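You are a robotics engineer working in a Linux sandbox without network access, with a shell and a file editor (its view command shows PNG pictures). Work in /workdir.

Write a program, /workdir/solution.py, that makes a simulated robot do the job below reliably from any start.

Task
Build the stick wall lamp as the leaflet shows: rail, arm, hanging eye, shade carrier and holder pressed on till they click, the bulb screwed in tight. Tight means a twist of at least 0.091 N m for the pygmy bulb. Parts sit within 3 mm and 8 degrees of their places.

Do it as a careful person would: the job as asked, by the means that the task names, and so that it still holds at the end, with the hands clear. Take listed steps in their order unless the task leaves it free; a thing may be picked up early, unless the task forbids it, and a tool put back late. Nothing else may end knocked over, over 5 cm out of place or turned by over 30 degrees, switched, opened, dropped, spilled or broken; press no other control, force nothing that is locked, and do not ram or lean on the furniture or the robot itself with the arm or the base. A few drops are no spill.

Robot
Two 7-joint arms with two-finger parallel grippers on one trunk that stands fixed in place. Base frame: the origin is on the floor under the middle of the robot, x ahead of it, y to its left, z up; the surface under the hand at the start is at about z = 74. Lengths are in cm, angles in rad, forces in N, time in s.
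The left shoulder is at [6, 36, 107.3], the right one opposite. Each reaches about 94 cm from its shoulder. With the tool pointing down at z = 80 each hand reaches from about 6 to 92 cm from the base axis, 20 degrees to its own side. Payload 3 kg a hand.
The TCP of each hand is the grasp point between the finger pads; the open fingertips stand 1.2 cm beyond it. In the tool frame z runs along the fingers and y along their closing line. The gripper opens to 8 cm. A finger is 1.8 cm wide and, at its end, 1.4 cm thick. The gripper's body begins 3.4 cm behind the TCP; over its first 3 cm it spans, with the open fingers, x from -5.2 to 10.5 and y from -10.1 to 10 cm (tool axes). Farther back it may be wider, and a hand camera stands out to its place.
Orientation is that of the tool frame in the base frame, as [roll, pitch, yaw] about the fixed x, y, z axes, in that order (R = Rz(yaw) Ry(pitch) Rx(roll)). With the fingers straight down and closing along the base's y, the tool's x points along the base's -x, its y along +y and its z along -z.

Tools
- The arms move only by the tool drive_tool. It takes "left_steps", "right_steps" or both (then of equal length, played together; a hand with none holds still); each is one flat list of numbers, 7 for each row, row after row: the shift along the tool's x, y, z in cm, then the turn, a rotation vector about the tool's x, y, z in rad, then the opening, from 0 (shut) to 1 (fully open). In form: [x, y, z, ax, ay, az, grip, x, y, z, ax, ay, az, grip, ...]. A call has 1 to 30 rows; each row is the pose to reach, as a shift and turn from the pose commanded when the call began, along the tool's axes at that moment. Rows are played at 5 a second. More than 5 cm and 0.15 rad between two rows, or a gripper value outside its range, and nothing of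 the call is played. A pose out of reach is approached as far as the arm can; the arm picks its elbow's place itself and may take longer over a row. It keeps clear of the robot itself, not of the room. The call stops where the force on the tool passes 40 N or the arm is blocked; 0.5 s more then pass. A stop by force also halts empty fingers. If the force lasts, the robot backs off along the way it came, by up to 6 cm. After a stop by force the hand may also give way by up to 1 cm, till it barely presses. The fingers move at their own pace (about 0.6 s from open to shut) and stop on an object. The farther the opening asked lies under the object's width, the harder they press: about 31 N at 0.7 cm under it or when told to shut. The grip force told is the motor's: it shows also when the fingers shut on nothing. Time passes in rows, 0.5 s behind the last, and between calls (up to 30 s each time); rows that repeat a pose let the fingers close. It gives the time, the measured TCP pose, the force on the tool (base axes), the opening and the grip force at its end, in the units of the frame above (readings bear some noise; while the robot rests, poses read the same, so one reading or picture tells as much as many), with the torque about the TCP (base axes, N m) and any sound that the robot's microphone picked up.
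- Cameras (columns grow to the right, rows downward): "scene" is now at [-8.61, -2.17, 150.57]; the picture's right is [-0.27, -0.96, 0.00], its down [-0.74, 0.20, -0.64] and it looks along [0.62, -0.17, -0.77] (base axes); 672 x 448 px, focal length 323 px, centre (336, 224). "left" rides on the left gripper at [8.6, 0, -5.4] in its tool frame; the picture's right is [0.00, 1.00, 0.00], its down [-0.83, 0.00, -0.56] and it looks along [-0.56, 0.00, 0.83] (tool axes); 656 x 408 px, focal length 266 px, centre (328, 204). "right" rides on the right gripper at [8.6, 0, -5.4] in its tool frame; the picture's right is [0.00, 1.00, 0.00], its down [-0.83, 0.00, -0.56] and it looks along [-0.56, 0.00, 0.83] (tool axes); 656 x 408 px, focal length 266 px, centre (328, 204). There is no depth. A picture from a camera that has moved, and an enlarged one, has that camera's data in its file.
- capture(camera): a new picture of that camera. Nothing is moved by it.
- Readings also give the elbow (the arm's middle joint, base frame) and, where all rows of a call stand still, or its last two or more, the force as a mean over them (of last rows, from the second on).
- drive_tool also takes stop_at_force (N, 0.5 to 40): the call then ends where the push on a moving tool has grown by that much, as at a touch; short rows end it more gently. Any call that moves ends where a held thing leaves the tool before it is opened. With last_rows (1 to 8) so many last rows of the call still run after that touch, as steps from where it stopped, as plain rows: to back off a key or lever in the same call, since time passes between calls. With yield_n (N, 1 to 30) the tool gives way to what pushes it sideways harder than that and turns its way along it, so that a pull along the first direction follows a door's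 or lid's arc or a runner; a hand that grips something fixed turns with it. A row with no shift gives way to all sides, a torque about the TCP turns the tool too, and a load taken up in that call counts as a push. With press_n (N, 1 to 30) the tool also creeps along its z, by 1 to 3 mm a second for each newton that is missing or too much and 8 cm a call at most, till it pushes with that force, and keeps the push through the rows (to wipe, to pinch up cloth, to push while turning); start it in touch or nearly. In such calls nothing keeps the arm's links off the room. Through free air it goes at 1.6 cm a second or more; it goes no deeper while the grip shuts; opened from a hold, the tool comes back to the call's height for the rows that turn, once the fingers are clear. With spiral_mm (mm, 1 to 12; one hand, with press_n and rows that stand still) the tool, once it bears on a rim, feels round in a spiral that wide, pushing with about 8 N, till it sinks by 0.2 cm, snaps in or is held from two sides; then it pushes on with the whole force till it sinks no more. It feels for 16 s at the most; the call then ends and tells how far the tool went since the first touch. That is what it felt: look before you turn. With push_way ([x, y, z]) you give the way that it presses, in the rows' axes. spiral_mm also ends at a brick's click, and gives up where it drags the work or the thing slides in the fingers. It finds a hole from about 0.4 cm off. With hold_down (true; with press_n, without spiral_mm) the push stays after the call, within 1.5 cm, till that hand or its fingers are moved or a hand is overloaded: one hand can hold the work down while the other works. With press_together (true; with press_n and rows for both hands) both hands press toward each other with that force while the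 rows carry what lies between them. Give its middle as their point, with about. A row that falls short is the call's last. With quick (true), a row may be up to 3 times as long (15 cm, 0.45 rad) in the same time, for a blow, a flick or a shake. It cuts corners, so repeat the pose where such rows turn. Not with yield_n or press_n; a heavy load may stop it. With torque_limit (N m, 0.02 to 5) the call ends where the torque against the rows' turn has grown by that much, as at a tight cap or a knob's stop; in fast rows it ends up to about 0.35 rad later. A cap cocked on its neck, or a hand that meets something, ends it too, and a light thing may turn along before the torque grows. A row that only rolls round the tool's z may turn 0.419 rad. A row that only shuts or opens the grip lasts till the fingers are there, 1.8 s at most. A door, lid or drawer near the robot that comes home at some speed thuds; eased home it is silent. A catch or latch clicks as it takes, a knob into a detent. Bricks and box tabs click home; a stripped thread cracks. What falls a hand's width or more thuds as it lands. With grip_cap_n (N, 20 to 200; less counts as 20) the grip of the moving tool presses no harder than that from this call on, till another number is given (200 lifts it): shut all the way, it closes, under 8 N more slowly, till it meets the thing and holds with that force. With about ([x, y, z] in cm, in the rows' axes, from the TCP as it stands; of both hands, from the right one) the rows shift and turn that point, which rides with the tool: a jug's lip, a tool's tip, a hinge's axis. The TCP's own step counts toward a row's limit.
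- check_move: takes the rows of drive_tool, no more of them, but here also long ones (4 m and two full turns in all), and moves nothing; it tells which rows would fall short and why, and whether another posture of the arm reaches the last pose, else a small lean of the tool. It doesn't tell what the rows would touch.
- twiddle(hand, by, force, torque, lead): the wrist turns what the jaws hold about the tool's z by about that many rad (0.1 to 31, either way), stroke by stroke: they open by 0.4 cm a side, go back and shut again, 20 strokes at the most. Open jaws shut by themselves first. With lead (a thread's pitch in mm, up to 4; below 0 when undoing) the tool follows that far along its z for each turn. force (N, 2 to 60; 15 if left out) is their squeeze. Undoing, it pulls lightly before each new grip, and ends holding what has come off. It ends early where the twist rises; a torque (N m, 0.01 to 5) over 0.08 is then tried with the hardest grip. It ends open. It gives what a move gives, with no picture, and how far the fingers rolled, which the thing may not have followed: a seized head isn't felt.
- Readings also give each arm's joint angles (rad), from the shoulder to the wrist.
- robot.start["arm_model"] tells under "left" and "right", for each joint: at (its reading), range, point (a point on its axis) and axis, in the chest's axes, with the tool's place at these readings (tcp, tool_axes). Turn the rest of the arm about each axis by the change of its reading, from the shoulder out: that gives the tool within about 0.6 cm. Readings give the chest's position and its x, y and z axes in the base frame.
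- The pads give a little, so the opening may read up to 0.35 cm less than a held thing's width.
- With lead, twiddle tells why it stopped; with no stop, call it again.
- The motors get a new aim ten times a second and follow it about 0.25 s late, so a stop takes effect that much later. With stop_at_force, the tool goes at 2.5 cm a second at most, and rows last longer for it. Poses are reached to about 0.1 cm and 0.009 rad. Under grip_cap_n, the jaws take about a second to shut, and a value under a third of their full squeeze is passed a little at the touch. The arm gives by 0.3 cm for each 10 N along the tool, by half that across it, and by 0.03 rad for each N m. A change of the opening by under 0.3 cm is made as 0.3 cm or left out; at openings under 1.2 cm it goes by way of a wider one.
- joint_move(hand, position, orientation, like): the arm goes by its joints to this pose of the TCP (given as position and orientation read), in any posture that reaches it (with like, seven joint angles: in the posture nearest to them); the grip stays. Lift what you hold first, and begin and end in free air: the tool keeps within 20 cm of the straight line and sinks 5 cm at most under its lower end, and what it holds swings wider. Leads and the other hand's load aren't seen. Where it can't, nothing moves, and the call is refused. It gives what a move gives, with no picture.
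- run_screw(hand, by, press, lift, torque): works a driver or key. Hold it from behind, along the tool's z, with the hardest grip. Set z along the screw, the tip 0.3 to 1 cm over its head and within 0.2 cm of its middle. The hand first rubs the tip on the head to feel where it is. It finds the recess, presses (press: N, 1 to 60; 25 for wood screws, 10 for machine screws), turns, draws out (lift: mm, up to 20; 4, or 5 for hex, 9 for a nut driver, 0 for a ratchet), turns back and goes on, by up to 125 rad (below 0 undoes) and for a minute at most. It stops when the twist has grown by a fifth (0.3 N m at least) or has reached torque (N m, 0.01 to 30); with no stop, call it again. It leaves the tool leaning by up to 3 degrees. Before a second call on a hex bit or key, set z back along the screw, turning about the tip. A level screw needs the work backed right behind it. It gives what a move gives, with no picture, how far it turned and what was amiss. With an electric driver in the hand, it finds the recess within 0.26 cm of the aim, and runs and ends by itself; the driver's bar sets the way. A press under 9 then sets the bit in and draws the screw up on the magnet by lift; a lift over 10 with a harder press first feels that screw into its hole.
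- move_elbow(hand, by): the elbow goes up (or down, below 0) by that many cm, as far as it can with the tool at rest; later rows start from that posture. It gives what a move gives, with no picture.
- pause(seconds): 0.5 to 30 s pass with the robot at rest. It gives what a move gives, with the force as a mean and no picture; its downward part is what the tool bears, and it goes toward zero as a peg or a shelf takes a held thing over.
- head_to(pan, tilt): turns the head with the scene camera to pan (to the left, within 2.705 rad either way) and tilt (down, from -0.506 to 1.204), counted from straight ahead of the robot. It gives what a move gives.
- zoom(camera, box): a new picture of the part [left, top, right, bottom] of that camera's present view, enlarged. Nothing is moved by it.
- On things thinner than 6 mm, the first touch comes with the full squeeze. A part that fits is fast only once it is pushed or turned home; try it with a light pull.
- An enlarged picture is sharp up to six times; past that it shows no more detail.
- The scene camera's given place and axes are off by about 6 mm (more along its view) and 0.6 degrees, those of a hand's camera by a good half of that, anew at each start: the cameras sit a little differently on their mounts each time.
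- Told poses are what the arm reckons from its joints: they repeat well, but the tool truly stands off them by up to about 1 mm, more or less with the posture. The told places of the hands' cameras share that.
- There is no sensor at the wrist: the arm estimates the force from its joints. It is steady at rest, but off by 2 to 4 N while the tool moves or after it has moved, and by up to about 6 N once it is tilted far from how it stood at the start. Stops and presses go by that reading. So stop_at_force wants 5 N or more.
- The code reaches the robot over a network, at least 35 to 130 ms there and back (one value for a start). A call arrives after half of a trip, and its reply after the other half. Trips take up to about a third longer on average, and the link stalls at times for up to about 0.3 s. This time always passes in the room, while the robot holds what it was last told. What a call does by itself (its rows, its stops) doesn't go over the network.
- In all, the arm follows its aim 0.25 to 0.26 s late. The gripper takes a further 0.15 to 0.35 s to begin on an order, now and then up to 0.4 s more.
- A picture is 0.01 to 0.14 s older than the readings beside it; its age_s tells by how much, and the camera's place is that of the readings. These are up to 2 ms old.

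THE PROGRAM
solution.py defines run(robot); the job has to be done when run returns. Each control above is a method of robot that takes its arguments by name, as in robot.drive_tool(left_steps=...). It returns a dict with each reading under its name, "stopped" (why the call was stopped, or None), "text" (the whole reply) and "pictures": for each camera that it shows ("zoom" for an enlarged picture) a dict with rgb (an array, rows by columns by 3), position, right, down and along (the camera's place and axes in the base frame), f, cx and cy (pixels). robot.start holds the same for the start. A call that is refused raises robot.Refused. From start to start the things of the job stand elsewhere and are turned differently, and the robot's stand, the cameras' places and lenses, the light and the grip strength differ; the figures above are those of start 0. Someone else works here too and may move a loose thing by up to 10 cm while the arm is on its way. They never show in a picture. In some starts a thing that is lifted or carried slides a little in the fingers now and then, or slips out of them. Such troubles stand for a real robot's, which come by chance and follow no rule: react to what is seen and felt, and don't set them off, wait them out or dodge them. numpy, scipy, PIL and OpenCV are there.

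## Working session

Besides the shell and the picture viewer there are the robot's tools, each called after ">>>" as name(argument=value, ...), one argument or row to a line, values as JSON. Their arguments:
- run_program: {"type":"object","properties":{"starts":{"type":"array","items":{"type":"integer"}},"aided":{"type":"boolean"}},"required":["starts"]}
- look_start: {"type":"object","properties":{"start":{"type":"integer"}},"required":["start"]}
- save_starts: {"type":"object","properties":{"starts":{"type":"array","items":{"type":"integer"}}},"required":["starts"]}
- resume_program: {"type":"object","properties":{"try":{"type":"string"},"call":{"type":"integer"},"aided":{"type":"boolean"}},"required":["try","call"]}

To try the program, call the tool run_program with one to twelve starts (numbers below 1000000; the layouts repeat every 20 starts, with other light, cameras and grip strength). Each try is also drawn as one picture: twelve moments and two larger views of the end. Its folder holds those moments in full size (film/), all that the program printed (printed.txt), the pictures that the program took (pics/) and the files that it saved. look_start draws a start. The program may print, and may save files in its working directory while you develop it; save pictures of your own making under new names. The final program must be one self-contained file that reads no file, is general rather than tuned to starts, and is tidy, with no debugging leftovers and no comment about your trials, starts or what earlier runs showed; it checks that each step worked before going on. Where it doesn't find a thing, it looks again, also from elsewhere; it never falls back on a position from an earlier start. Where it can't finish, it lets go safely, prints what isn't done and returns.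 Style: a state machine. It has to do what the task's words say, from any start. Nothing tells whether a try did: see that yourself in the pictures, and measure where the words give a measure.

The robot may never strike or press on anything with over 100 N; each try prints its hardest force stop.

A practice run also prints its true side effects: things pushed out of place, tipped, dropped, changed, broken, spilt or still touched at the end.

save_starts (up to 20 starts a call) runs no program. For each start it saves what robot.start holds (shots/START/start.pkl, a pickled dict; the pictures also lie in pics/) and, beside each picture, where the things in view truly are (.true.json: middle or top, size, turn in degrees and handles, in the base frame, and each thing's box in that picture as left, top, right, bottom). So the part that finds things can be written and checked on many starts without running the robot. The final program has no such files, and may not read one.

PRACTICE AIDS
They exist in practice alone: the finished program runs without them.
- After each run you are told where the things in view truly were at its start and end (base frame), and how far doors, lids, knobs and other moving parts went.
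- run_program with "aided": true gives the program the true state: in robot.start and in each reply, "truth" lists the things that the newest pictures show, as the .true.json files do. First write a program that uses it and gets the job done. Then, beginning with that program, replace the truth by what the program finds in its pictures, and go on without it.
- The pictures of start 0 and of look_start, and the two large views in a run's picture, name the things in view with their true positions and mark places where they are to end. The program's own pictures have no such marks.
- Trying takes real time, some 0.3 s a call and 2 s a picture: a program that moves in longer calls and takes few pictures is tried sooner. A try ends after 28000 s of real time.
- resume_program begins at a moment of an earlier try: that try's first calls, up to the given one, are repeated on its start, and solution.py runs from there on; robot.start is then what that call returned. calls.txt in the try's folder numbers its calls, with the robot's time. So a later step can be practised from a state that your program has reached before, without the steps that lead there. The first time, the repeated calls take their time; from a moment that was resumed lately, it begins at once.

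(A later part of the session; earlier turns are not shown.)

View /workdir/v/a.png

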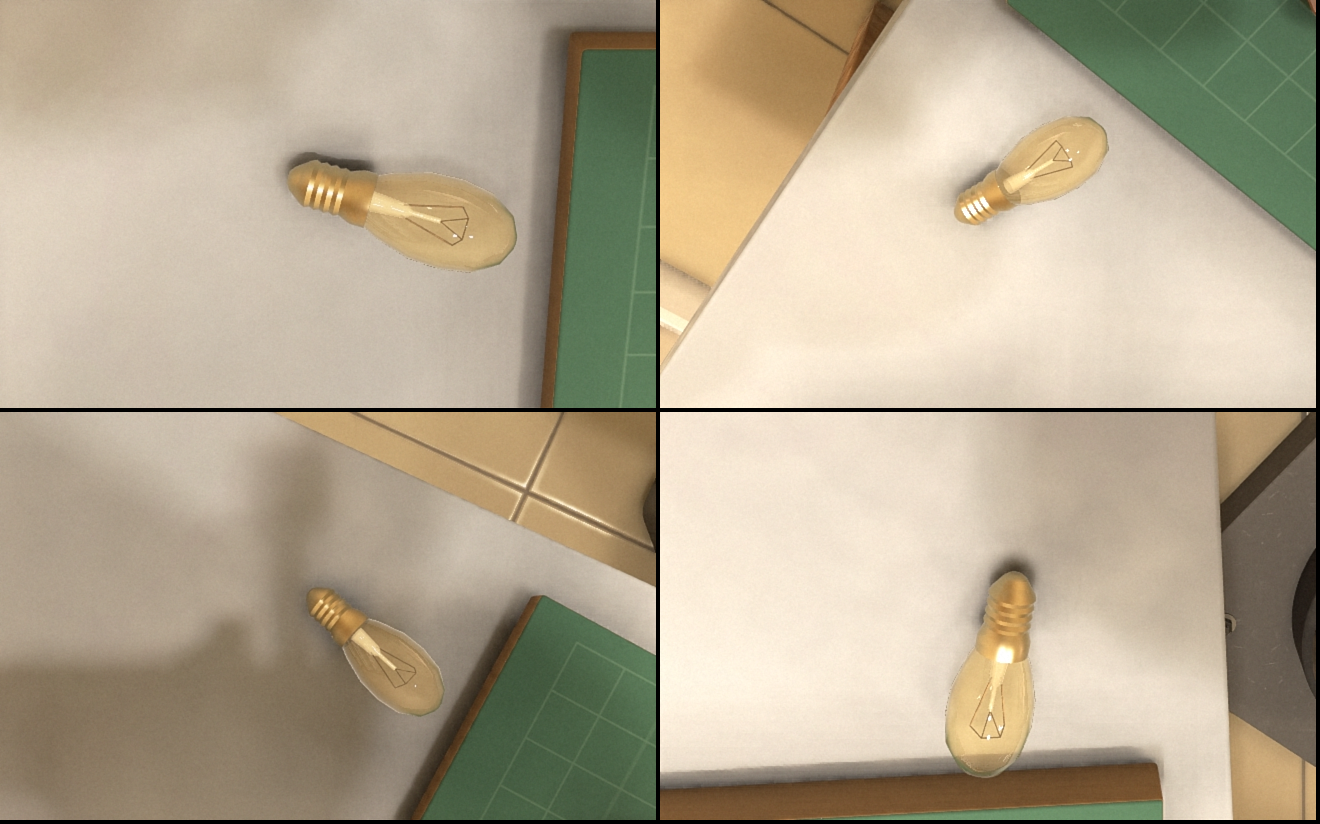

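```bash
cd /workdir && wc -l src/*.py && cat src/a_geo.py src/b_models.py src/c_fit.py
```

```text
   101 src/a_geo.py
   307 src/b_models.py
   215 src/c_fit.py
   167 src/d_board.py
   112 src/d_fallen.py
   111 src/d_scene.py
   395 src/e_hand.py
   244 src/e_plan.py
   649 src/f_job.py
  2301 total
"""Builds the stick wall lamp with two arms.

Lengths are in cm.  Unless said otherwise, poses are 4x4 matrices in the frame of the craft
board: origin in the middle of its top, x along its long side to the robot's right, y away
from the robot, z up.
"""
import itertools
from dataclasses import dataclass, field
from functools import cached_property, lru_cache

import cv2
import numpy as np
from scipy import ndimage
from scipy.optimize import least_squares
from scipy.spatial import ConvexHull
from scipy.spatial.transform import Rotation

PI = np.pi
X, Y, Z = np.eye(3)


# ---------------------------------------------------------------------------- poses

def pose(shift=(0, 0, 0), turn=(0, 0, 0)):
    m = np.eye(4)
    m[:3, :3] = Rotation.from_rotvec(turn).as_matrix()
    m[:3, 3] = shift
    return m


def flat(x, y, z=0.0, yaw=0.0):
    return pose((x, y, z), (0, 0, yaw))


def from_vector(v):
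    return pose(v[:3], v[3:6])


def to_vector(m):
    return np.r_[m[:3, 3], Rotation.from_matrix(m[:3, :3]).as_rotvec()]


def inverse(m):
    out = np.eye(4)
    out[:3, :3] = m[:3, :3].T
    out[:3, 3] = -m[:3, :3].T @ m[:3, 3]
    return out


def apply(m, points):
    return np.asarray(points, float) @ m[:3, :3].T + m[:3, 3]


def apart(a, b):
    """Distance and angle between two poses."""
    v = to_vector(inverse(a) @ b)
    return np.linalg.norm(v[:3]), np.linalg.norm(v[3:])


def between(a, b, share):
    return a @ from_vector(to_vector(inverse(a) @ b) * share)


def raised(m, height):
    return flat(0, 0, height) @ m


def backed(m, distance):
    return m @ pose((0, 0, -distance))


def aligning(a, b):
    """The least turn that takes direction a to direction b."""
    return pose(turn=Rotation.align_vectors([b], [a])[0].as_rotvec())


def axes_at(point, y, z):
    """The pose with this y axis whose z axis comes nearest to z."""
    m = pose(point)
    x = unit(np.cross(y, z))
    m[:3, :3] = np.c_[x, y, np.cross(x, y)]
    return m


def yaw_of(m):
    return np.arctan2(m[1, 0], m[0, 0])


def unit(v):
    return v / np.maximum(np.linalg.norm(v, axis=-1, keepdims=True), 1e-9)


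def lattice(*axes):
    return np.stack(np.meshgrid(*axes, indexing="ij"), -1).reshape(-1, len(axes))


def span(reach, step):
    n = int(np.ceil(reach / step - 1e-6))
    return np.arange(-n, n + 1) * step


# ---------------------------------------------------------------------------- shapes

def box(x0, x1, y0, y1, z0, z1):
    return lattice((x0, x1), (y0, y1), (z0, z1)).astype(float)


def square(half, z0, z1):
    return box(-half, half, -half, half, z0, z1)


def arc(a, b, radius, start=0.0, end=2 * PI, n=33):
    t = np.linspace(start, end, n)
    return np.c_[a + radius * np.cos(t), b + radius * np.sin(t)]


def level(outline, z):
    return np.c_[np.asarray(outline, float), np.full(len(outline), z)]


def frame(x, half, z):
    return level([(x - half, -half), (x + half, -half), (x + half, half), (x - half, half),
                  (x - half, -half)], z)


def lathe(profile, x=0.0, n=32):
    return np.vstack([level(arc(x, 0, r, n=n + 1)[:-1], z) for r, z in profile])


def slab(outline, y0, y1):
    """An outline in the xz plane, drawn out along y."""
    return np.array([(x, y, z) for x, z in outline for y in (y0, y1)], float)


def stick(a, b, y0, y1, radius=0.475):
    """A lolly stick with round ends about the points a and b of the xz plane."""
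    t = np.arctan2(b[1] - a[1], b[0] - a[0])
    return slab(np.vstack([arc(*b, radius, t - PI / 2, t + PI / 2, 11),
                           arc(*a, radius, t + PI / 2, t + 3 * PI / 2, 11)]), y0, y1)


class Shape:
    """A union of convex solids, with the points on its edges that a camera can pick out.

    Marks are further lines on its surface, blanks are solids whose edges do not show, and
    glass hides nothing."""

    def __init__(self, solids=(), marks=(), blanks=(), glass=(), step=0.15):
        self.source = (solids, marks, blanks, glass)
        self.hulls = hulls = [ConvexHull(s) for s in (*glass, *solids, *blanks)]
        self.corners = [h.points[h.vertices] for h in hulls]
        self.planes = [np.unique(h.equations.round(5), axis=0) for h in hulls]
        self.opaque = self.planes[len(glass):]
        self.lows, self.highs = np.array([(h.min_bound, h.max_bound) for h in hulls]).transpose(1, 0, 2)
        self.low, self.high = self.lows.min(0), self.highs.max(0)
        self.middle = (self.low + self.high) / 2
        self.radius = np.linalg.norm(np.vstack(self.corners) - self.middle, axis=1).max()
        rows = [np.zeros((0, 13))]
        for k, hull in enumerate(hulls[:len(glass) + len(solids)]):
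            edges = np.vstack([self._samples(*e, step) for e in self._edges(hull)])
            at, n1, n2 = edges[:, :3], edges[:, 6:9], edges[:, 9:12]
            filled = sum(self.holds(at + 0.02 * unit(way), skip=k).astype(int)
                         for way in (n1 - n2, n2 - n1, n1 + n2))
            rows.append(edges[filled % 2 == 0])
        for line in marks:
            rows += [self._samples(a, b, np.zeros(3), np.zeros(3), step)
                     for a, b in zip(line[:-1], line[1:])]
        rows = np.vstack(rows)
        self.at, self.along, self.n1, self.n2 = (rows[:, i:i + 3] for i in (0, 3, 6, 9))
        self.length = rows[:, 12]
        self.sharp = (self.n1 * self.n2).sum(1) < 0.85

    def bounds(self, margin=0.0):
        return box(*np.c_[self.low - margin, self.high + margin].ravel())

    @staticmethod
    def _edges(hull):
        for i, j in itertools.product(range(len(hull.simplices)), range(3)):
            other = hull.neighbors[i, j]
            n1, n2 = hull.equations[i, :3], hull.equations[other, :3]
            if other > i and n1 @ n2 < 0.9999:
                yield (*hull.points[np.delete(hull.simplices[i], j)], n1, n2)

    @staticmethod
    def _samples(a, b, n1, n2, step):
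        length = np.linalg.norm(b - a)
        n = max(1, round(length / step))
        at = a + np.outer((np.arange(n) + 0.5) / n, b - a)
        return np.c_[at, np.tile(np.r_[unit(b - a), n1, n2, length / n], (n, 1))]

    @cached_property
    def wire(self):
        """Points along the edges of all its solids."""
        lines = [np.linspace(a, b, 2 + min(50, int(np.linalg.norm(b - a) / 0.4)))
                 for hull in self.hulls for a, b, _, _ in self._edges(hull)]
        points = np.vstack(self.corners + lines)
        return points[np.unique((points / 0.25).round(), axis=0, return_index=True)[1]]

    def _distance(self, points, k):
        far = np.linalg.norm(np.maximum(np.maximum(self.lows[k] - points, points - self.highs[k]), 0), axis=1)
        near = (points @ self.planes[k][:, :3].T + self.planes[k][:, 3]).max(1)
        return np.where(far > 0, np.maximum(far, near), near)

    def distance(self, points, skip=None):
        """A lower bound of the distance to the surface; below zero inside."""
        return np.min([np.full(len(points), np.inf) if k == skip else self._distance(points, k)
                       for k in range(len(self.hulls))], axis=0)

    def nearest(self, points, limit):
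        """The least distance of the points, or the limit if that is less."""
        def about(low, high):
            return points[((points > low - limit) & (points < high + limit)).all(1)]

        points = about(self.low, self.high)
        if len(points):
            for k in np.nonzero(((self.lows - limit < points.max(0)) & (self.highs + limit > points.min(0))).all(1))[0]:
                limit = self._distance(about(self.lows[k], self.highs[k]), k).min(initial=limit)
        return limit

    def holds(self, points, skip=None):
        return self.distance(points, skip) < 0

    def hides(self, points, eye):
        """Which of the points this shape hides from the eye."""
        rays = eye - points
        first = 0.04 / np.linalg.norm(rays, axis=1)
        hidden = np.zeros(len(points), bool)
        for planes in self.opaque:
            height = points @ planes[:, :3].T + planes[:, 3] + 0.012
            rate = rays @ planes[:, :3].T
            t = -height / np.where(np.abs(rate) < 1e-9, 1e-9, rate)
            enter = np.maximum(np.where(rate <= -1e-9, t, -np.inf).max(1), first)
            leave = np.minimum(np.where(rate > -1e-9, t, np.inf).min(1), 1.0)
            hidden |= enter < leave
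        return hidden

    def outline(self, eye):
        """Indices of the creases and contours that face the eye."""
        rays = eye - self.at
        a, b = (rays * self.n1).sum(1), (rays * self.n2).sum(1)
        return np.nonzero(np.where(self.sharp, np.maximum(a, b) >= 0, a * b < 0))[0]


def plate_shape():
    def wall(x0, x1, inner, outer):
        lip = inner + 0.13 * np.sign(outer - inner)
        return np.vstack([box(x0, x1, inner, outer, 0.6, 1.07), box(x0, x1, lip, outer, 1.2, 1.2)])

    solids = [lathe([(0.25, 0.6), (0.25, 1.3), (0.14, 1.45)], x, 16) for x in (-5.8, 3.2)]
    solids.append(np.vstack([square(0.25, 0.6, 1.35), square(0.13, 1.5, 1.5)]) + (-9.8, 0, 0))
    for side in (1, -1):
        solids += [wall(-8.85, -3.11, 1.43 * side, 1.76 * side),
                   wall(-8.85, -4.65, 0.96 * side, 0.62 * side),
                   box(-8.85, -8.54, 0.96 * side, 1.43 * side, 0.6, 1.19),
                   box(-3.46, -3.11, 1.05 * side, 1.43 * side, 0.6, 1.19)]
    ends = [level([(x, -5.1), (x, 5.1)], 0.6) for x in (-10.65, 10.65)]
    return Shape(solids, ends, [box(-10.65, 10.65, -5.55, 5.55, 0, 0.6)])


def rail_shape(*stand):
    left = np.vstack([arc(-5.225, 0.475, 0.475, PI / 2, 3 * PI / 2, 11),
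                      [(-3.21, 0), (-3.21, 0.85), (-3.31, 0.95)]])
    right = np.vstack([arc(5.225, 0.475, 0.475, -PI / 2, PI / 2, 11),
                       [(-2.19, 0), (-2.19, 0.85), (-2.09, 0.95)]])
    holes = [frame(x, 0.29, z) for x in (-4.5, 4.5) for z in (0, 0.95)]
    return Shape([slab(left, -0.5, 0.5), slab(right, -0.5, 0.5), box(-3.21, -2.19, -0.5, 0.5, 0, 0.65), *stand],
                 holes)


def brace_shape(*stand):
    return Shape([box(-2.5, 2.5, -0.19, 0.19, 0, 0.95), box(1.55, 2.5, -0.19, 0.19, 0.95, 5.8),
                  stick((-1.84, 0.8), (1.97, 6.0), -0.19, 0.19, 0.465), *stand])


def arm_shape(*stand):
    leg = np.vstack([arc(0, 0.475, 0.475, PI, 2 * PI, 11), [(0.475, 10.6), (-0.475, 10.6)]])
    tenon = np.vstack([box(-0.475, 0.475, -0.5, 0.5, 0.6, 11.68), box(-0.35, 0.35, -0.5, 0.5, 11.79, 11.79)])
    return Shape([slab(leg, 0.54, 0.93), slab(leg, -0.54, -0.93), tenon, *stand])


def eye_shape(*stand):
    ring = [level(arc(-2.05, 0, r, 0.45, 2 * PI - 0.45), 0.11) for r in (0.93, 0.72)]
    return Shape([square(0.59, 0, 1.18), box(-1.25, -0.59, -0.39, 0.39, 0, 0.2), *stand],
                 [frame(0, 0.29, 1.18), frame(0, 0.29, 0), *ring],
                 [lathe([(0.9, 0.05), (0.9, 0.1)], -2.05, 12)], step=0.08)


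def carrier_shape(*stand):
    ring = lathe([(2.44, 1.64), (2.44, 2.35), (2.2, 2.65)])
    return Shape([square(0.93, 0, 1.24), square(2.89, 1.24, 1.64), ring, *stand], [frame(0, 1.04, 2.65)])


def holder_shape(*stand):
    foot = np.vstack([square(0.775, 0, 0), square(0.895, 0.12, 0.9)])
    barrel = lathe([(1.5, 0.9), (1.5, 4.22), (1.4, 4.3)])
    return Shape([foot, barrel, *stand], [level(arc(0, 0, 0.9), 4.3)])


def bulb_shape(*stand):
    thread = lathe([(0.28, 0), (0.66, 0.5), (0.66, 1.6)], n=24)
    cap = lathe([(0.66, 1.6), (0.78, 1.85), (0.78, 2.3)], n=24)
    glass = lathe([(0.72, 2.3), (1.0, 3.0), (1.22, 3.7), (1.28, 4.5), (1.16, 5.3), (0.85, 5.9),
                   (0.38, 6.32), (0.05, 6.43)], n=24)
    return Shape([thread, cap, *stand], glass=[glass])


def shade_shape(*stand):
    slat = stick((0, 0.47), (0, 10.92), 2.62, 2.8, 0.47)
    return Shape([*(apply(flat(0, 0, 0, k * PI / 8), slat) for k in range(16)), *stand], step=0.3)


def palm_boxes():
    """The palm, camera and wrist in the tool frame."""
    sizes = [(-2.3, 2.3, -10.1, 10.1, -11, -3.4), (-5.2, -2.3, -1.8, 1.8, -8.4, -4.4),
             (2.3, 8.0, -1.5, 1.5, -10.0, -6.5), (7.4, 11.0, -1.5, 1.5, -8.5, -4.9),
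             (-4.5, 4.5, -4.5, 4.5, -29, -11), (-3, 3, -9, -4.5, -15, -11)]
    return [box(*size) for size in sizes]


def finger_boxes(gap):
    return [box(-half, half, side * gap / 2, side * (gap / 2 + thick), z0, z1)
            for side in (1, -1) for half, thick, z0, z1 in ((0.92, 1.42, -0.8, 1.2), (1.1, 2.3, -3.4, -0.8))]


PALM = Shape(blanks=palm_boxes())


@lru_cache(64)
def fingers_shape(gap):
    return Shape(blanks=finger_boxes(gap))


@lru_cache(64)
def hand_shape(gap):
    return Shape(blanks=palm_boxes() + finger_boxes(gap))


@dataclass(eq=False)
class Kind:
    """What is known of a part beforehand.  Its own frame has its origin in the middle of its foot."""
    name: str
    build: object            # makes its shape
    stand: tuple = ()        # solids of the stand that it is kept on
    stand_z: float = 0.0     # height of its foot when on the stand
    turns: int = 1           # it is the same after this share of a full turn
    headings: int = 1        # headings that its rough outline does not tell apart
    sides: int = 2           # directions from which the fingers can close on it to fit it
    grips: tuple = ()        # where they do so, the best place first
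    width: float = 0.0       # their gap on it
    lean: float = 0.45       # how far they may lean
    room: float = 1.0        # how much farther they open on each side
    squeeze: float = 200     # limit of the grip force
    entry: float = 0.0       # its way from the first possible touch to its place
    hover: float = 1.0       # how far over that touch it is brought in
    clicks: bool = False
    sight: float = 3.0       # radius of the region about its foot that shows the fit
    rests: tuple = ()        # its directions that may point up once it has fallen
    pinches: tuple = ()      # ways to hold it then: middle, closing line (None across a round axis) and gap

    def __post_init__(self):
        self.shape = self.build()
        self.stored = self.build(*self.stand) if self.stand else self.shape
        self.round = self.sides > 4


PLATE = Kind("back plate", plate_shape)
RAIL = Kind(
    "rail", rail_shape, [box(x - 0.3, x + 0.3, -1.2, 1.2, -0.8, 0) for x in (-3.2, 3.2)], 0.8, headings=2,
    grips=[(0, 0, 1.45), (0, 0, 1.7), (1.4, 0, 1.45), (2.6, 0, 1.45)], width=0.95, entry=0.85, clicks=True, sight=6.0,
    rests=(Z, -Z, Y, -Y), pinches=[((x, 0, 0.475), line, 0.93) for x in (-4.6, -1, 1, 3, 4.6) for line in (Y, Z)])
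BRACE = Kind(
    "brace", brace_shape, [box(-2.96, 2.96, -0.62, 0.62, 0, 0.8)], headings=2,
    grips=[(1.6, 0, 6.0), (-0.4, 0, 3.4)], width=0.35, lean=0.9, room=0.42, entry=0.6, sight=4.0,
    rests=(Y, -Y, Z, -X, (0.81, 0, -0.59), (0, 0.4, 0.92), (0, -0.4, 0.92)),
    pinches=[((0, 0, 0.5), X, 4.95), ((1.97, 0, 3.23), Z, 6.42), ((0.72, 0, 1.3), (0.807, 0, -0.591), 4.38),
             ((-1.6, 0, 0.8), Y, 0.35), ((2.0, 0, 0.6), Y, 0.35), ((1.8, 0, 5.4), Y, 0.35)])
ARM = Kind(
    "arm", arm_shape, [box(-1.1, 1.1, -1.57, 1.57, 0, 2.4)], turns=2,
    grips=[(0, 0, 9.8)], width=1.82, entry=6.45, clicks=True, sight=7.0, rests=(X, Y, Z, -Z),
    pinches=[((0, 0, z), line, gap) for z in (1.2, 3.5, 6, 9.5) for line, gap in ((Y, 1.82), (X, 0.91))])
EYE = Kind(
    "hanging eye", eye_shape, [square(0.21, 0, 0.7)], headings=10,
    grips=[(-0.25, 0, 1.55), (0.1, 0, 1.8)], width=1.12, room=0.7, entry=0.9, clicks=True, rests=(Z, -Z, Y, -Y, -X),
    pinches=[((0, 0, 0.6), Y, 1.12), ((0, 0, 0.6), Z, 1.12), ((-2.1, 0, 0.1), Y, 1.8), ((-2.3, 0, 0.1), Z, 0.17)])
CARRIER = Kind(
    "shade carrier", carrier_shape, [square(0.45, 0, 1.0)], turns=4, sides=4,
    grips=[(0, 0, 1.8), (0, 0, 2.2)], width=5.71, lean=0.75, entry=1.2, clicks=True, sight=4.5,
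    rests=(Z, -Z, (0.54, 0, 0.84), X),
    pinches=[((0, 0, z), line, gap) for z, gap in ((1.44, 5.71), (0.6, 1.82)) for line in (X, Y)])
HOLDER = Kind(
    "holder", holder_shape, [square(1.65, -0.1, 0.9)], 0.1, turns=4, sides=16,
    grips=[(0, 0, 3.3), (0, 0, 3.9)], width=2.9, lean=1.05, entry=0.95, clicks=True, sight=4.0, rests=(Z, -Z, X, X + Y),
    pinches=[((0, 0, 1.5), None, 2.9), ((0, 0, 3.3), None, 2.9), ((0, 0, 0.4), X, 1.76), ((0, 0, 0.4), Y, 1.76)])
BULB = Kind(
    "bulb", bulb_shape, [lathe([(1.5, 0), (1.5, 1.7)], n=24)], turns=16, sides=16,
    grips=[(0, 0, 4.4)], width=2.45, lean=0, squeeze=20, entry=1.65, rests=(Z, (0.99, 0, 0.156)),
    pinches=[((0, 0, 1.5), None, 1.42), ((0, 0, 4.4), None, 2.45)])
SHADE = Kind(
    "shade", shade_shape, [lathe([(2.25, 0), (2.25, 0.6)])], turns=16, sides=16,
    grips=[(0, 0, 9.6)], width=5.6, squeeze=20, entry=1.0, hover=9.3, sight=5.0, rests=(Z, X),
    pinches=[((0, 0, z), None, 5.6) for z in (1.8, 5.7, 9.6)])

# The leaflet's steps: each part with its place on the back plate.
STEPS = [(RAIL, (-1.3, 0, 0.6)), (BRACE, (-6.0, 1.2, 0.6)), (BRACE, (-6.0, -1.2, 0.6)),
         (ARM, (-4.0, 0, 0.65)), (EYE, (-9.8, 0, 0.6)), (CARRIER, (-4.0, 0, 11.25)),
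         (HOLDER, (-4.0, 0, 12.95)), (BULB, (-4.0, 0, 15.6)), (SHADE, (-4.0, 0, 12.89))]


# ---------------------------------------------------------------------------- fitting shapes to pictures

CHANCE = 0.3        # the share of a shape's edges that may match where it is not
SURE = 0.36         # the share from which it counts as seen
CLEAR = 0.5         # the share from which there is no need to look farther


class View:
    """A picture with the pose of its camera, and the solids that may block the sight."""

    def __init__(self, picture, camera, blockers=()):
        self.rgb = np.asarray(picture["rgb"], np.float32)[..., :3]
        self.f, self.centre = picture["f"], np.array([picture["cx"], picture["cy"]], float)
        self.size = np.array(self.rgb.shape[1::-1])
        self.camera, self.blockers = camera, list(blockers)
        self.play = (0,) * 6
        self._maps = {}

    def project(self, points):
        """Pixel coordinates and depths."""
        q = (points - self.camera[:3, 3]) @ self.camera[:3, :3]
        depth = np.maximum(q[..., 2], 1e-3)
        return self.centre + self.f * q[..., :2] / depth[..., None], depth

    def cast(self, pixels, z=0.0):
        """Where the rays through these pixels meet a level plane."""
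        rays = np.c_[(pixels - self.centre) / self.f, np.ones(len(pixels))] @ self.camera[:3, :3].T
        return self.camera[:3, 3] + rays * ((z - self.camera[2, 3]) / np.minimum(rays[:, 2:], -1e-3))

    def shows(self, pixels, margin=3):
        return ((pixels > margin) & (pixels < self.size - margin)).all(-1)

    @staticmethod
    def sample(image, pixels):
        grid = (pixels.reshape(len(pixels), -1, 2) - 0.5).astype(np.float32)
        out = cv2.remap(image, grid, None, cv2.INTER_LINEAR, borderMode=cv2.BORDER_REPLICATE)
        return out.reshape(pixels.shape[:-1] + image.shape[2:])

    def covered(self, solids, margin):
        """Where convex solids show in the picture."""
        mask = np.zeros(self.rgb.shape[:2], np.uint8)
        for corners in solids:
            pixels, depth = self.project(corners)
            if depth.min() > 1:
                cv2.fillConvexPoly(mask, cv2.convexHull(pixels.astype(np.int32)), 1)
        return cv2.dilate(mask, np.ones((2 * margin + 1,) * 2)) > 0

    def green(self):
        """Where the picture has the colour of the board."""
        r, g, b = np.moveaxis(np.log(cv2.GaussianBlur(self.rgb, (0, 0), 0.7) + 5), -1, 0)
        return (g - r > 0.08) & (g - b > 0.15) & (g - b < 0.6)

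    def edge_maps(self, slack):
        """For twelve directions, how clear an edge lies within slack pixels of each pixel."""
        slack = max(1, round(slack))
        if slack not in self._maps:
            blur = max(1.0, 0.3 * slack)
            image = cv2.GaussianBlur(self.rgb, (0, 0), blur)
            gain = (blur + 1.0) / 8 / (image.mean(2, keepdims=True) + 25)
            gx, gy = (cv2.Sobel(image, cv2.CV_32F, *d) * gain for d in ((1, 0), (0, 1)))
            xx, xy, yy = (gx * gx).mean(2), (gx * gy).mean(2), (gy * gy).mean(2)
            disc = cv2.getStructuringElement(cv2.MORPH_ELLIPSE, (2 * slack + 1,) * 2)
            maps = []
            for t in np.arange(12) * PI / 12:
                c, s = np.float32(np.cos(t)), np.float32(np.sin(t))
                across = c * c * xx + 2 * c * s * xy + s * s * yy
                clear = (across / (xx + yy + 1e-9)) ** 4 * across / (across + 0.06 ** 2)
                maps.append(cv2.GaussianBlur(cv2.dilate(clear, disc), (0, 0), 0.5 * slack))
            self._maps[slack] = np.array(maps)
        return self._maps[slack]


@dataclass(eq=False)
class Body:
    """A shape at a pose, which a fit may change by about `play` along and about the axes `axes`."""
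    shape: Shape
    pose: np.ndarray
    play: tuple = (0, 0, 0, 0, 0, 0)
    axes: np.ndarray = None
    support: float = 0.0
    seen: float = 0.0

    @property
    def evidence(self):
        return (self.support - CHANCE) * self.seen

    def near(self, points, distance):
        return self.shape.nearest(apply(inverse(self.pose), points), distance) < distance

    def pivot(self):
        return self.pose @ pose(self.shape.middle) if self.axes is None else self.axes


def visible_edges(view, body, others):
    """Edge points of a body in a view: places, pixels, normals, pixels per cm and lengths."""
    eye = view.camera[:3, 3]
    shape = body.shape
    index = shape.outline(apply(inverse(body.pose), eye))
    points = apply(body.pose, shape.at[index])
    keep = view.shows(view.project(points)[0]) & (points[:, 2] > -0.02)
    for other in (body, *others, *view.blockers):
        back = inverse(other.pose)
        keep[keep] = ~other.shape.hides(apply(back, points[keep]), apply(back, eye))
    index, points = index[keep], points[keep]
    pixels, depth = view.project(points)
    run = (view.project(points + 0.01 * shape.along[index] @ body.pose[:3, :3].T)[0] - pixels) / 0.01
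    scale = view.f / depth
    length = shape.length[index] * np.linalg.norm(run, axis=1) / scale
    return points, pixels, unit(run[:, ::-1] * (1, -1)), scale, length


def nearest_edges(view, pixels, normals, reach):
    """Offset in pixels and clearness of the best edge along each normal."""
    steps = np.arange(-np.ceil(reach) - 4, np.ceil(reach) + 4.1, 0.5)
    sideways = (normals[:, ::-1] * (1, -1))[:, None, None] * np.linspace(-2, 2, 3)[:, None]
    patch = view.sample(view.rgb, (pixels[:, None] + normals[:, None] * steps[:, None])[:, :, None] + sideways)
    profile = patch.mean(2)
    slope = np.sqrt((ndimage.gaussian_filter1d(profile, 2.0, axis=1, order=1) ** 2).mean(2)) * 2
    contrast = 2 * slope / (profile.mean(2) + 25)
    clear = contrast ** 2 / (contrast ** 2 + 0.05 ** 2)
    peak = (slope >= np.roll(slope, 1, 1)) & (slope > np.roll(slope, -1, 1)) & (np.abs(steps) <= reach)
    merit = peak * clear * contrast ** 0.3 * np.exp(-(steps / reach) ** 2)
    rows, k = np.arange(len(pixels)), merit.argmax(1).clip(1, len(steps) - 2)
    before, at, after = (slope[rows, k + d] for d in (-1, 0, 1))
    offset = steps[k] + (0.25 * (before - after) / np.minimum(before - 2 * at + after, -1e-6)).clip(-0.5, 0.5)
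    return offset, clear[rows, k] * peak[rows, k]


def refine(views, bodies, fixed=(), reaches=(0.15, 0.1, 0.06, 0.05)):
    """Moves the bodies, and the cameras if they have play, till the edges match the pictures."""
    play = np.concatenate([item.play for item in (*bodies, *views)]).astype(float)
    free = play > 0
    total = np.zeros(len(play))
    for reach in reaches:
        rows, misses, weights, owners, lengths, slack = [], [], [], [], [], []
        for (v, view), (b, body) in itertools.product(enumerate(views), enumerate(bodies)):
            others = [o for o in (*bodies, *fixed) if o is not body]
            points, pixels, normals, scale, length = visible_edges(view, body, others)
            if not len(points):
                continue
            offset, clear = nearest_edges(view, pixels, normals, max(1.5, reach * np.median(scale)))
            lever = np.c_[normals, -((pixels - view.centre) / view.f * normals).sum(1)] @ view.camera[:3, :3].T
            row = np.zeros((len(points), len(play)))
            for column, axes, sign in ((b, body.pivot(), 1), (len(bodies) + v, view.camera, -1)):
                local = lever @ axes[:3, :3]
                row[:, 6 * column:6 * column + 6] = sign * np.c_[local, np.cross(apply(inverse(axes), points), local)]
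            rows.append(row[:, free])
            misses.append(offset / scale)
            weights.append(clear)
            lengths.append(length)
            slack.append(np.maximum(0.04, 0.8 / scale))
            owners.append(np.full(len(points), b))
        if not rows:
            break
        rows, misses, weights, owners, lengths, slack = map(
            np.concatenate, (rows, misses, weights, owners, lengths, slack))
        step, left = np.zeros(len(play)), misses
        for _ in range(5):
            w = weights * lengths / 0.03 ** 2 / (1 + (left / (0.35 * reach)) ** 2)
            step[free] = np.linalg.solve(rows.T @ (rows * w[:, None]) + np.diag(play[free] ** -2.0),
                                         rows.T @ (w * misses) - total[free] / play[free] ** 2)
            left = misses - rows @ step[free]
        total += step
        for b, body in enumerate(bodies):
            axes = body.pivot()
            body.pose = axes @ from_vector(step[6 * b:6 * b + 6]) @ inverse(axes) @ body.pose
            mine = owners == b
            body.seen = lengths[mine].sum()
            body.support = (weights * lengths * np.exp(-(left / slack) ** 2))[mine].sum() / max(body.seen, 1.0)
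        for v, view in enumerate(views, len(bodies)):
            view.camera = view.camera @ from_vector(step[6 * v:6 * v + 6])


def search(views, body, moves, slack, fixed=(), keep=3):
    """The best distinct (score, pose) among moves (vectors in the body's pivot axes) by their edges."""
    axes = body.pivot()
    turns = Rotation.from_rotvec(moves[:, 3:]).as_matrix()
    score, least = np.zeros(len(moves)), 0.0
    for view in views:
        points, _, normals, scale, length = visible_edges(view, body, fixed)
        if len(points) < 5:
            continue
        pick = np.searchsorted(np.cumsum(length), (np.arange(200) + 0.5) / 200 * length.sum())
        maps = view.edge_maps(slack * np.median(scale))
        way = np.round(np.arctan2(normals[pick, 1], normals[pick, 0]) / PI * 12).astype(int) % 12
        local = apply(inverse(axes), points[pick]) @ turns.transpose(0, 2, 1) + moves[:, None, :3]
        pixels = view.project(apply(axes, local))[0]
        u, v = np.moveaxis(pixels.clip(0, view.size - 1).astype(int), -1, 0)
        score += np.where(view.shows(pixels, 0), maps[way, v, u], 0.2).mean(1) * length.sum()
        least += CHANCE * length.sum()
    metric = moves * np.r_[1, 1, 1, [np.linalg.norm(body.shape.high - body.shape.low) / 3] * 3]
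    found = []
    while len(found) < keep and score.max() > 0:
        best = score.argmax()
        found.append((score[best] - least, axes @ from_vector(moves[best]) @ inverse(axes) @ body.pose))
        score[np.linalg.norm(metric - metric[best], axis=1) < 2.5 * slack] = 0
    return found


def locate(views, body, ranges, fixed=(), step=0.12):
    """Fits a body that may be off by the given ranges along and about its pivot axes."""
    radius = np.linalg.norm(body.shape.high - body.shape.low) / 2
    while True:
        grids = [span(r, step if k < 3 else step / radius * 1.5) for k, r in enumerate(ranges)]
        if np.prod([len(g) for g in grids]) < 12000:
            break
        step *= 1.15
    starts = search(views, body, lattice(*grids), 0.6 * step, fixed) or [(0, body.pose)]
    trials = [Body(body.shape, start, body.play, body.axes) for _, start in starts]
    for trial in trials:
        refine(views, [trial], fixed, (1.3 * step, 0.12, 0.08, 0.05))
    enough = 0.6 * max(trial.seen for trial in trials)
    return max(trials, key=lambda trial: trial.support * min(trial.seen, enough))
```

```bash
cd /workdir && cat src/d_board.py src/d_fallen.py
```

```text
# ---------------------------------------------------------------------------- the board and what is on it

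BOARD = np.array([37.0, 15.0])      # half its length and width
TABLE_Z, BOARD_THICKNESS = 74.0, 1.9
BOARD_RIM = Shape([box(-37, 37, -15, 15, -0.015, 0)], step=0.5)
GROUND = Shape(blanks=[box(-37, 37, -15, 15, -9, 0), box(-90, 90, -60, 60, -20, -BOARD_THICKNESS)])
VOXEL = 0.3


def camera_pose(picture):
    u, _, v = np.linalg.svd(np.array([picture["right"], picture["down"], picture["along"]], float).T)
    m = pose(picture["position"])
    m[:3, :3] = u @ v
    return m


def find_board(picture):
    """The rough pose of the board in the base frame, or None if it is not wholly in the picture."""
    view = View(picture, camera_pose(picture))
    mask = cv2.morphologyEx(view.green().astype(np.uint8), cv2.MORPH_OPEN, np.ones((3, 3)))
    count, labels, stats, _ = cv2.connectedComponentsWithStats(mask)
    if count < 2:
        return None
    rows, columns = np.nonzero(labels == 1 + stats[1:, cv2.CC_STAT_AREA].argmax())
    z = TABLE_Z + BOARD_THICKNESS
    points = view.cast(np.c_[columns, rows] + 0.5, z)[:, :2].astype(np.float32)
    centre, sides, angle = cv2.minAreaRect(points)
    if np.abs(np.sort(sides)[::-1] - 2 * BOARD).max() > 3.5:
        return None
    yaw = np.radians(angle if sides[0] > sides[1] else angle + 90)
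    return flat(*centre, z, yaw % PI - PI)


def grid_lines(view, reach):
    """Points of the board's grid, with the pixels at which they show and the lines' normals there."""
    across = lattice(np.arange(-35, 36, 2.0), np.arange(-13.5, 14, 1.0), [0.0])
    along = lattice(np.arange(-34.5, 35, 1.0), np.arange(-14, 15, 2.0), [0.0])
    points = np.vstack([across, along])
    ways = np.repeat([(0, 1.0, 0), (1.0, 0, 0)], [len(across), len(along)], axis=0)
    pixels, depth = view.project(points)
    keep = view.shows(pixels, 8) & (depth > 3)
    points, ways, pixels = points[keep], ways[keep], pixels[keep]
    if len(points) < 50:
        return points, pixels, pixels
    run = view.project(points + 0.3 * ways)[0] - pixels
    normals = unit(run[:, ::-1] * (1, -1))
    scale = 10 * np.abs(((view.project(points + 0.1 * ways[:, [1, 0, 2]])[0] - pixels) * normals).sum(1))
    steps = span(reach + 0.25, 0.02)
    patch = (pixels[:, None] + normals[:, None] * np.outer(scale, steps)[..., None])[:, :, None]
    patch = patch + run[:, None, None] * np.linspace(-1, 1, 7)[:, None]
    width = max(0.05, 0.8 / np.median(scale)) / 0.02
    profile = view.sample(np.log(view.rgb.sum(2) + 10), patch).mean(2).astype(float)
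    ridge = -ndimage.gaussian_filter1d(profile, width, axis=1, order=2, mode="nearest", truncate=6) * width ** 2
    rows, k = np.arange(len(points)), ridge[:, 12:-12].argmax(1) + 12
    before, at, after = (ridge[rows, k + d] for d in (-1, 0, 1))
    offset = steps[k] + 0.01 * (before - after) / np.minimum(before - 2 * at + after, -1e-9)
    clean = view.sample(cv2.erode(view.green().astype(np.float32), np.ones((3, 3))), patch).min((1, 2)) > 0.5
    good = clean & (at > 0.008) & (at >= np.maximum(before, after)) & (scale > 3.5)
    return points[good], (pixels + normals * (offset * scale)[:, None])[good], normals[good]


def register(view, rough):
    """Corrects a wide view's camera pose by the board's rim and grid.  Tells whether that worked."""
    mask = np.repeat(view.green()[..., None] * 200.0, 3, axis=2)
    outline = View({"rgb": mask, "f": view.f, "cx": view.centre[0], "cy": view.centre[1]}, view.camera, view.blockers)
    rim = Body(BOARD_RIM, np.eye(4), (2, 2, 0.5, 0.005, 0.005, 0.05))
    if rough:
        moves = lattice(span(3.6, 0.3), span(3, 0.3), [0], [0], [0], span(0.04, 0.01))
        found = search([outline], rim, moves, 0.4, keep=1)
        if not found:
            return False
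        rim.pose = found[0][1]
    refine([outline], [rim], reaches=(1.2, 0.8, 0.5))
    view.camera = inverse(rim.pose) @ view.camera
    for reach in (0.7, 0.4, 0.2):
        points, pixels, normals = grid_lines(view, reach)
        if len(points) < 150:
            return False
        start = view.camera

        def misses(change):
            view.camera = start @ from_vector(change)
            return ((view.project(points)[0] - pixels) * normals).sum(1)

        left = misses(least_squares(misses, np.zeros(6), loss="soft_l1", f_scale=0.3).x)
    return np.median(np.abs(left)) < 0.4


def calibrate(told, true, board):
    """The board's pose in the base frame and the camera's offset, from told and true camera poses."""
    def misses(x):
        each = [to_vector(inverse(board @ from_vector(x[:6]) @ b) @ a @ from_vector(x[6:])) for a, b in zip(told, true)]
        return np.r_[(np.array(each) / ((0.04,) * 3 + (0.001,) * 3)).ravel(), x[6:] / ((0.4,) * 3 + (0.006,) * 3)]

    fit = least_squares(misses, np.zeros(12), loss="soft_l1")
    return board @ from_vector(fit.x[:6]), from_vector(fit.x[6:]), np.abs(fit.fun).max()


def carve(views):
    """A voxel map over the board: 1 where a thing may be, 0 where the board shows through."""
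    axes = span(BOARD[0], VOXEL), span(BOARD[1], VOXEL), (np.arange(40) + 0.5) * VOXEL
    points = lattice(*axes)
    free, hidden = np.zeros(len(points), bool), np.zeros(len(points), int)
    for view in views:
        pixels, depth = view.project(points)
        index = np.nonzero(view.shows(pixels) & (depth > 3))[0]
        u, v = pixels[index].astype(int).T
        green = cv2.erode(view.green().astype(np.uint8), np.ones((2, 2)))[v, u] > 0
        free[index[green]] = True
        hidden[index] += (np.abs(view.cast(pixels[index])[:, :2]) < BOARD - 0.3).all(1)
    return np.where(free, 0, np.where(hidden > 1, 1, 0.3)).astype(np.float32).reshape([len(a) for a in axes])


def match(volume, shape, rest, keep=4):
    """The best (score, pose) of a shape in the voxel map, lying as `rest` has it and turned any way."""
    corners = apply(rest, np.vstack(shape.corners))
    centre = np.r_[(corners.min(0) + corners.max(0))[:2] / 2, 0]
    radius = np.linalg.norm((corners - centre)[:, :2], axis=1).max()
    low, high = corners.min(0) - 1.2, corners.max(0) + 1.2
    low[2], high[2] = 0.1, min(high[2], volume.shape[2] * VOXEL - 0.01)
    cloud = np.random.default_rng(0).uniform(low, high, (6000, 3))
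    distance = shape.distance(apply(inverse(rest), cloud))
    inner, outer = cloud[distance < 0][:120], cloud[(distance > 0.5) & (distance < 1.2)]
    shaded = sum(shape.hides(apply(inverse(rest), outer - np.outer(outer[:, 2] + 0.1, way)),
                             apply(inverse(rest), 1e4 * np.array(way))).astype(int)
                 for way in ((0, 0, 1), (0.7, 0, 1), (-0.7, 0, 1), (0, 0.7, 1), (0, -0.7, 1)))
    outer = outer[shaded < 3][:200]
    weights = np.r_[np.full(len(inner), 1 / len(inner)), np.full(len(outer), -1 / len(outer))].astype(np.float32)
    pad = int((radius + 2) / VOXEL) + 2
    layers = np.ascontiguousarray(np.pad(volume, ((pad, pad), (pad, pad), (0, 0))).transpose(2, 0, 1))
    nx, ny = volume.shape[:2]
    best, best_yaw = np.full((nx, ny), -1, np.float32), np.zeros((nx, ny))
    for yaw in np.linspace(0, 2 * PI, 4 * int(np.ceil(PI * radius / 0.9)), endpoint=False):
        cells = apply(flat(0, 0, 0, yaw), np.vstack([inner, outer]) - centre) / VOXEL + (pad + 0.5, pad + 0.5, 0)
        score = np.zeros((nx, ny), np.float32)
        for (i, j, k), weight in zip(cells.astype(int), weights):
            score += weight * layers[k, i:i + nx, j:j + ny]
        best_yaw[score > best] = yaw
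        best = np.maximum(best, score)
    found = []
    for _ in range(keep):
        i, j = np.unravel_index(best.argmax(), best.shape)
        at = flat((i - nx // 2) * VOXEL, (j - ny // 2) * VOXEL, 0, best_yaw[i, j])
        found.append((float(best[i, j]), at @ pose(-centre) @ rest))
        best[max(0, i - 7):i + 8, max(0, j - 7):j + 8] = -1
    return found


def fit_level(views, shape, at, reach, turn=0.4, fixed=()):
    """The best fit of a shape that has been shifted and turned on the level."""
    body = Body(shape, at, (1, 1, 0.03, 0, 0, 0.2), pose(apply(at, shape.middle)))
    turn = min(turn, 2 * reach / np.linalg.norm(np.ptp(apply(at, shape.bounds()), axis=0)[:2]))
    return locate(views, body, (reach, reach, 0, 0, 0, turn), fixed)


def find_standing(views, volume, shape, height, headings):
    """(merit, fit) of an upright shape wherever the voxel map may hold it, as the best of so many headings."""
    found = match(volume, shape, flat(0, 0, height))
    for score, at in found:
        if score > found[0][0] - 0.2:
            fits = [fit_level(views, shape, at @ flat(0, 0, 0, 2 * PI * k / headings), 0.5) for k in range(headings)]
            best = max(fits, key=lambda fit: fit.support)
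            log('  standing %.2f %.2f/%.0f' % (score, best.support, best.seen), to_vector(best.pose)[[0, 1, 5]])
            if best.support > SURE:
                yield score + best.support, best


# ---------------------------------------------------------------------------- parts that lie any way up

FREE_PLAY = (1, 1, 1, 0.3, 0.3, 0.3)


def oddness(views, bodies, plate):
    """Points on the board, the plate and the table, and a map of where something shows that is none of the bodies."""
    xs, ys = span(BOARD[0] + 14, 0.4), span(BOARD[1] + 12, 0.4)
    points = lattice(xs, ys, [0.0])
    outside = (np.abs(points[:, :2]) - BOARD).max(1)
    off_plate = (np.abs(apply(inverse(plate), points)[:, :2]) - PLATE.shape.high[:2]).max(1)
    points[:, 2] = np.select([outside > 0, off_plate < 0], [-BOARD_THICKNESS, 0.6], 0)
    slab = [apply(plate, PLATE.shape.source[2][0])]
    solids = [apply(body.pose, c) for body in bodies for c in body.shape.corners if np.ptp(c[:, 1]) < 10]
    total, count = np.zeros(len(points)), np.zeros(len(points))
    for view in views:
        def at(image, shift=(0, 0, 0)):
            grid = view.project(points + shift)[0].reshape(len(xs), -1, 2)
            return view.sample(image.astype(np.float32), grid).ravel()

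        pixels, depth = view.project(points)
        known = view.shows(pixels) & (depth > 3) & (depth < 50) & (at(view.covered(solids, 3)) < 0.5)
        for blocker in view.blockers:
            known &= ~blocker.shape.hides(*(apply(inverse(blocker.pose), p) for p in (points, view.camera[:3, 3])))
        light = np.log(cv2.GaussianBlur(view.rgb.mean(2), (0, 0), 0.8) + 20)
        along, across = (np.abs(at(light, 0.2 * way) - at(light, -0.2 * way)) for way in (plate[:3, 1], plate[:3, 0]))
        bare = (outside < -0.4) & (at(view.covered(slab, 3)) < 0.5)
        odd = np.select([bare, off_plate < -0.7, outside > 2.0],
                        [1 - at(view.green(), 0.3 * Z), np.clip(along / 0.12 - 0.3, 0, 1),
                         0.7 * np.clip(np.hypot(along, across) / 0.15 - 0.3, 0, 1)], np.nan)
        known &= ~np.isnan(odd)
        total[known] += odd[known]
        count[known] += 1
    return points, ndimage.gaussian_filter((total / np.maximum(count, 2)).reshape(len(xs), -1), 1.0) ** 2


def odd_spots(points, odd, radius, near, keep=5):
    """The places where a thing of this size is most likely, if it was last seen near a point."""
    merit = ndimage.gaussian_filter(odd, radius).ravel()
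    merit *= (points[:, 1] < BOARD[1] + 7) / (1 + (np.linalg.norm(points[:, :2] - near[:2], axis=1) / 20) ** 2)
    picture_of('odd', odd)
    spots = []
    for _ in range(keep):
        spots.append(points[merit.argmax()])
        merit[np.linalg.norm(points - spots[-1], axis=1) < max(4.0, radius)] = 0
    return spots


def best_twin(views, body, fixed):
    """The best fit among the poses in which the body fills nearly the same box; one back on its stand is likelier."""
    def merit(fit):
        return fit.evidence * (1.2 if any(apart(fit.pose, other.pose)[0] < 0.5 for other in fixed) else 1)

    shape = body.shape
    size, middle = shape.high - shape.low, pose(shape.middle)
    trials = [Body(shape, body.pose @ middle @ pose(turn=turn.as_rotvec()) @ inverse(middle), FREE_PLAY)
              for turn in Rotation.create_group("O") if np.abs(np.abs(turn.apply(size)) - size).max() < 0.2]
    return max((locate(views, trial, (*0.06 * size, 0, 0, 0), fixed) for trial in trials), key=merit)


def overlaps(body, others):
    """Whether the body would sink into the ground, lie inside other things or be one of them.

    Empty stands may take it in."""
    shape = body.shape
    core = apply(body.pose, [(c + 2 * corners.mean(0)) / 3 for corners in shape.corners for c in corners])
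    inside = np.zeros(len(core), bool)
    for other in others:
        if len(other.shape.at):
            inside |= other.shape.distance(apply(inverse(other.pose), core)) < -0.05
            offset = apply(other.pose, other.shape.middle) - apply(body.pose, shape.middle)
            inside |= abs(other.shape.radius - shape.radius) < 0.5 and np.linalg.norm(offset) < 1.5
    return inside.mean() > 0.3 or GROUND.nearest(apply(body.pose, shape.wire), 0.1) < -0.4


def find_fallen(views, kind, spot, reach, fixed):
    """The best fit of a part that lies about a spot: its place and turn first, then its height and lean.

    Seen from above, the place does not hang on the height; a part that stands shows better from the sides."""
    def steepness(view):
        eye = view.camera[:3, 3]
        hidden = any(b.shape.hides(*(apply(inverse(b.pose), p) for p in ([spot + 3 * Z], eye)))[0] for b in fixed)
        return unit(eye - spot)[2] - hidden

    shape, top = kind.shape, max(views, key=steepness)
    outlines = []
    for up in kind.rests:
        rest = aligning(up, Z) @ pose(-shape.middle)
        rest = raised(rest, -apply(rest, np.vstack(shape.corners))[:, 2].min())
        stands = apply(rest, shape.wire)[:, 2].max() > 4
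        for some, heights, slack in [([top], [0], 0.2), (views, [0, 0.5], 0.25)][:2 if stands else 1]:
            shifts = lattice(span(reach, 1.25 * slack), span(reach, 1.25 * slack), heights, *[[0]] * 3)
            found = []
            for yaw in np.linspace(0, 2 * PI, int(2.6 * shape.radius / slack), endpoint=False):
                found += search(some, Body(shape, flat(*spot, yaw) @ rest, axes=pose(spot)), shifts, slack, keep=2)
            outlines += sorted(found, key=lambda outline: -outline[0])[:12]
    step = 0.4 / shape.radius
    leans = lattice([0], [0], span(1.25, 0.25), span(0.4, step), span(0.4, step), [0])
    starts = []
    for _, at in outlines:
        middle = apply(at, shape.middle)
        sight = pose(middle) @ aligning(Z, top.camera[:3, 3] - middle)
        starts += search(views, Body(shape, at, axes=sight), leans, 0.2, fixed, keep=1)
    fits = [Body(shape, at, FREE_PLAY) for _, at in sorted(starts, key=lambda start: -start[0])]
    fits = [fit for fit in fits if not overlaps(fit, fixed)][:16]
    for fit in fits:
        refine(views, [fit], fixed, (0.35, 0.25, 0.15, 0.1, 0.06))
    fits = sorted((fit for fit in fits if not overlaps(fit, fixed)), key=lambda fit: -fit.evidence)[:4]
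    fits += [locate(views, fit, (0.3,) * 3 + (0.45 / shape.radius,) * 3, fixed) for fit in fits]
    return max((fit for fit in fits if not overlaps(fit, fixed)), key=lambda fit: fit.evidence, default=None)
```

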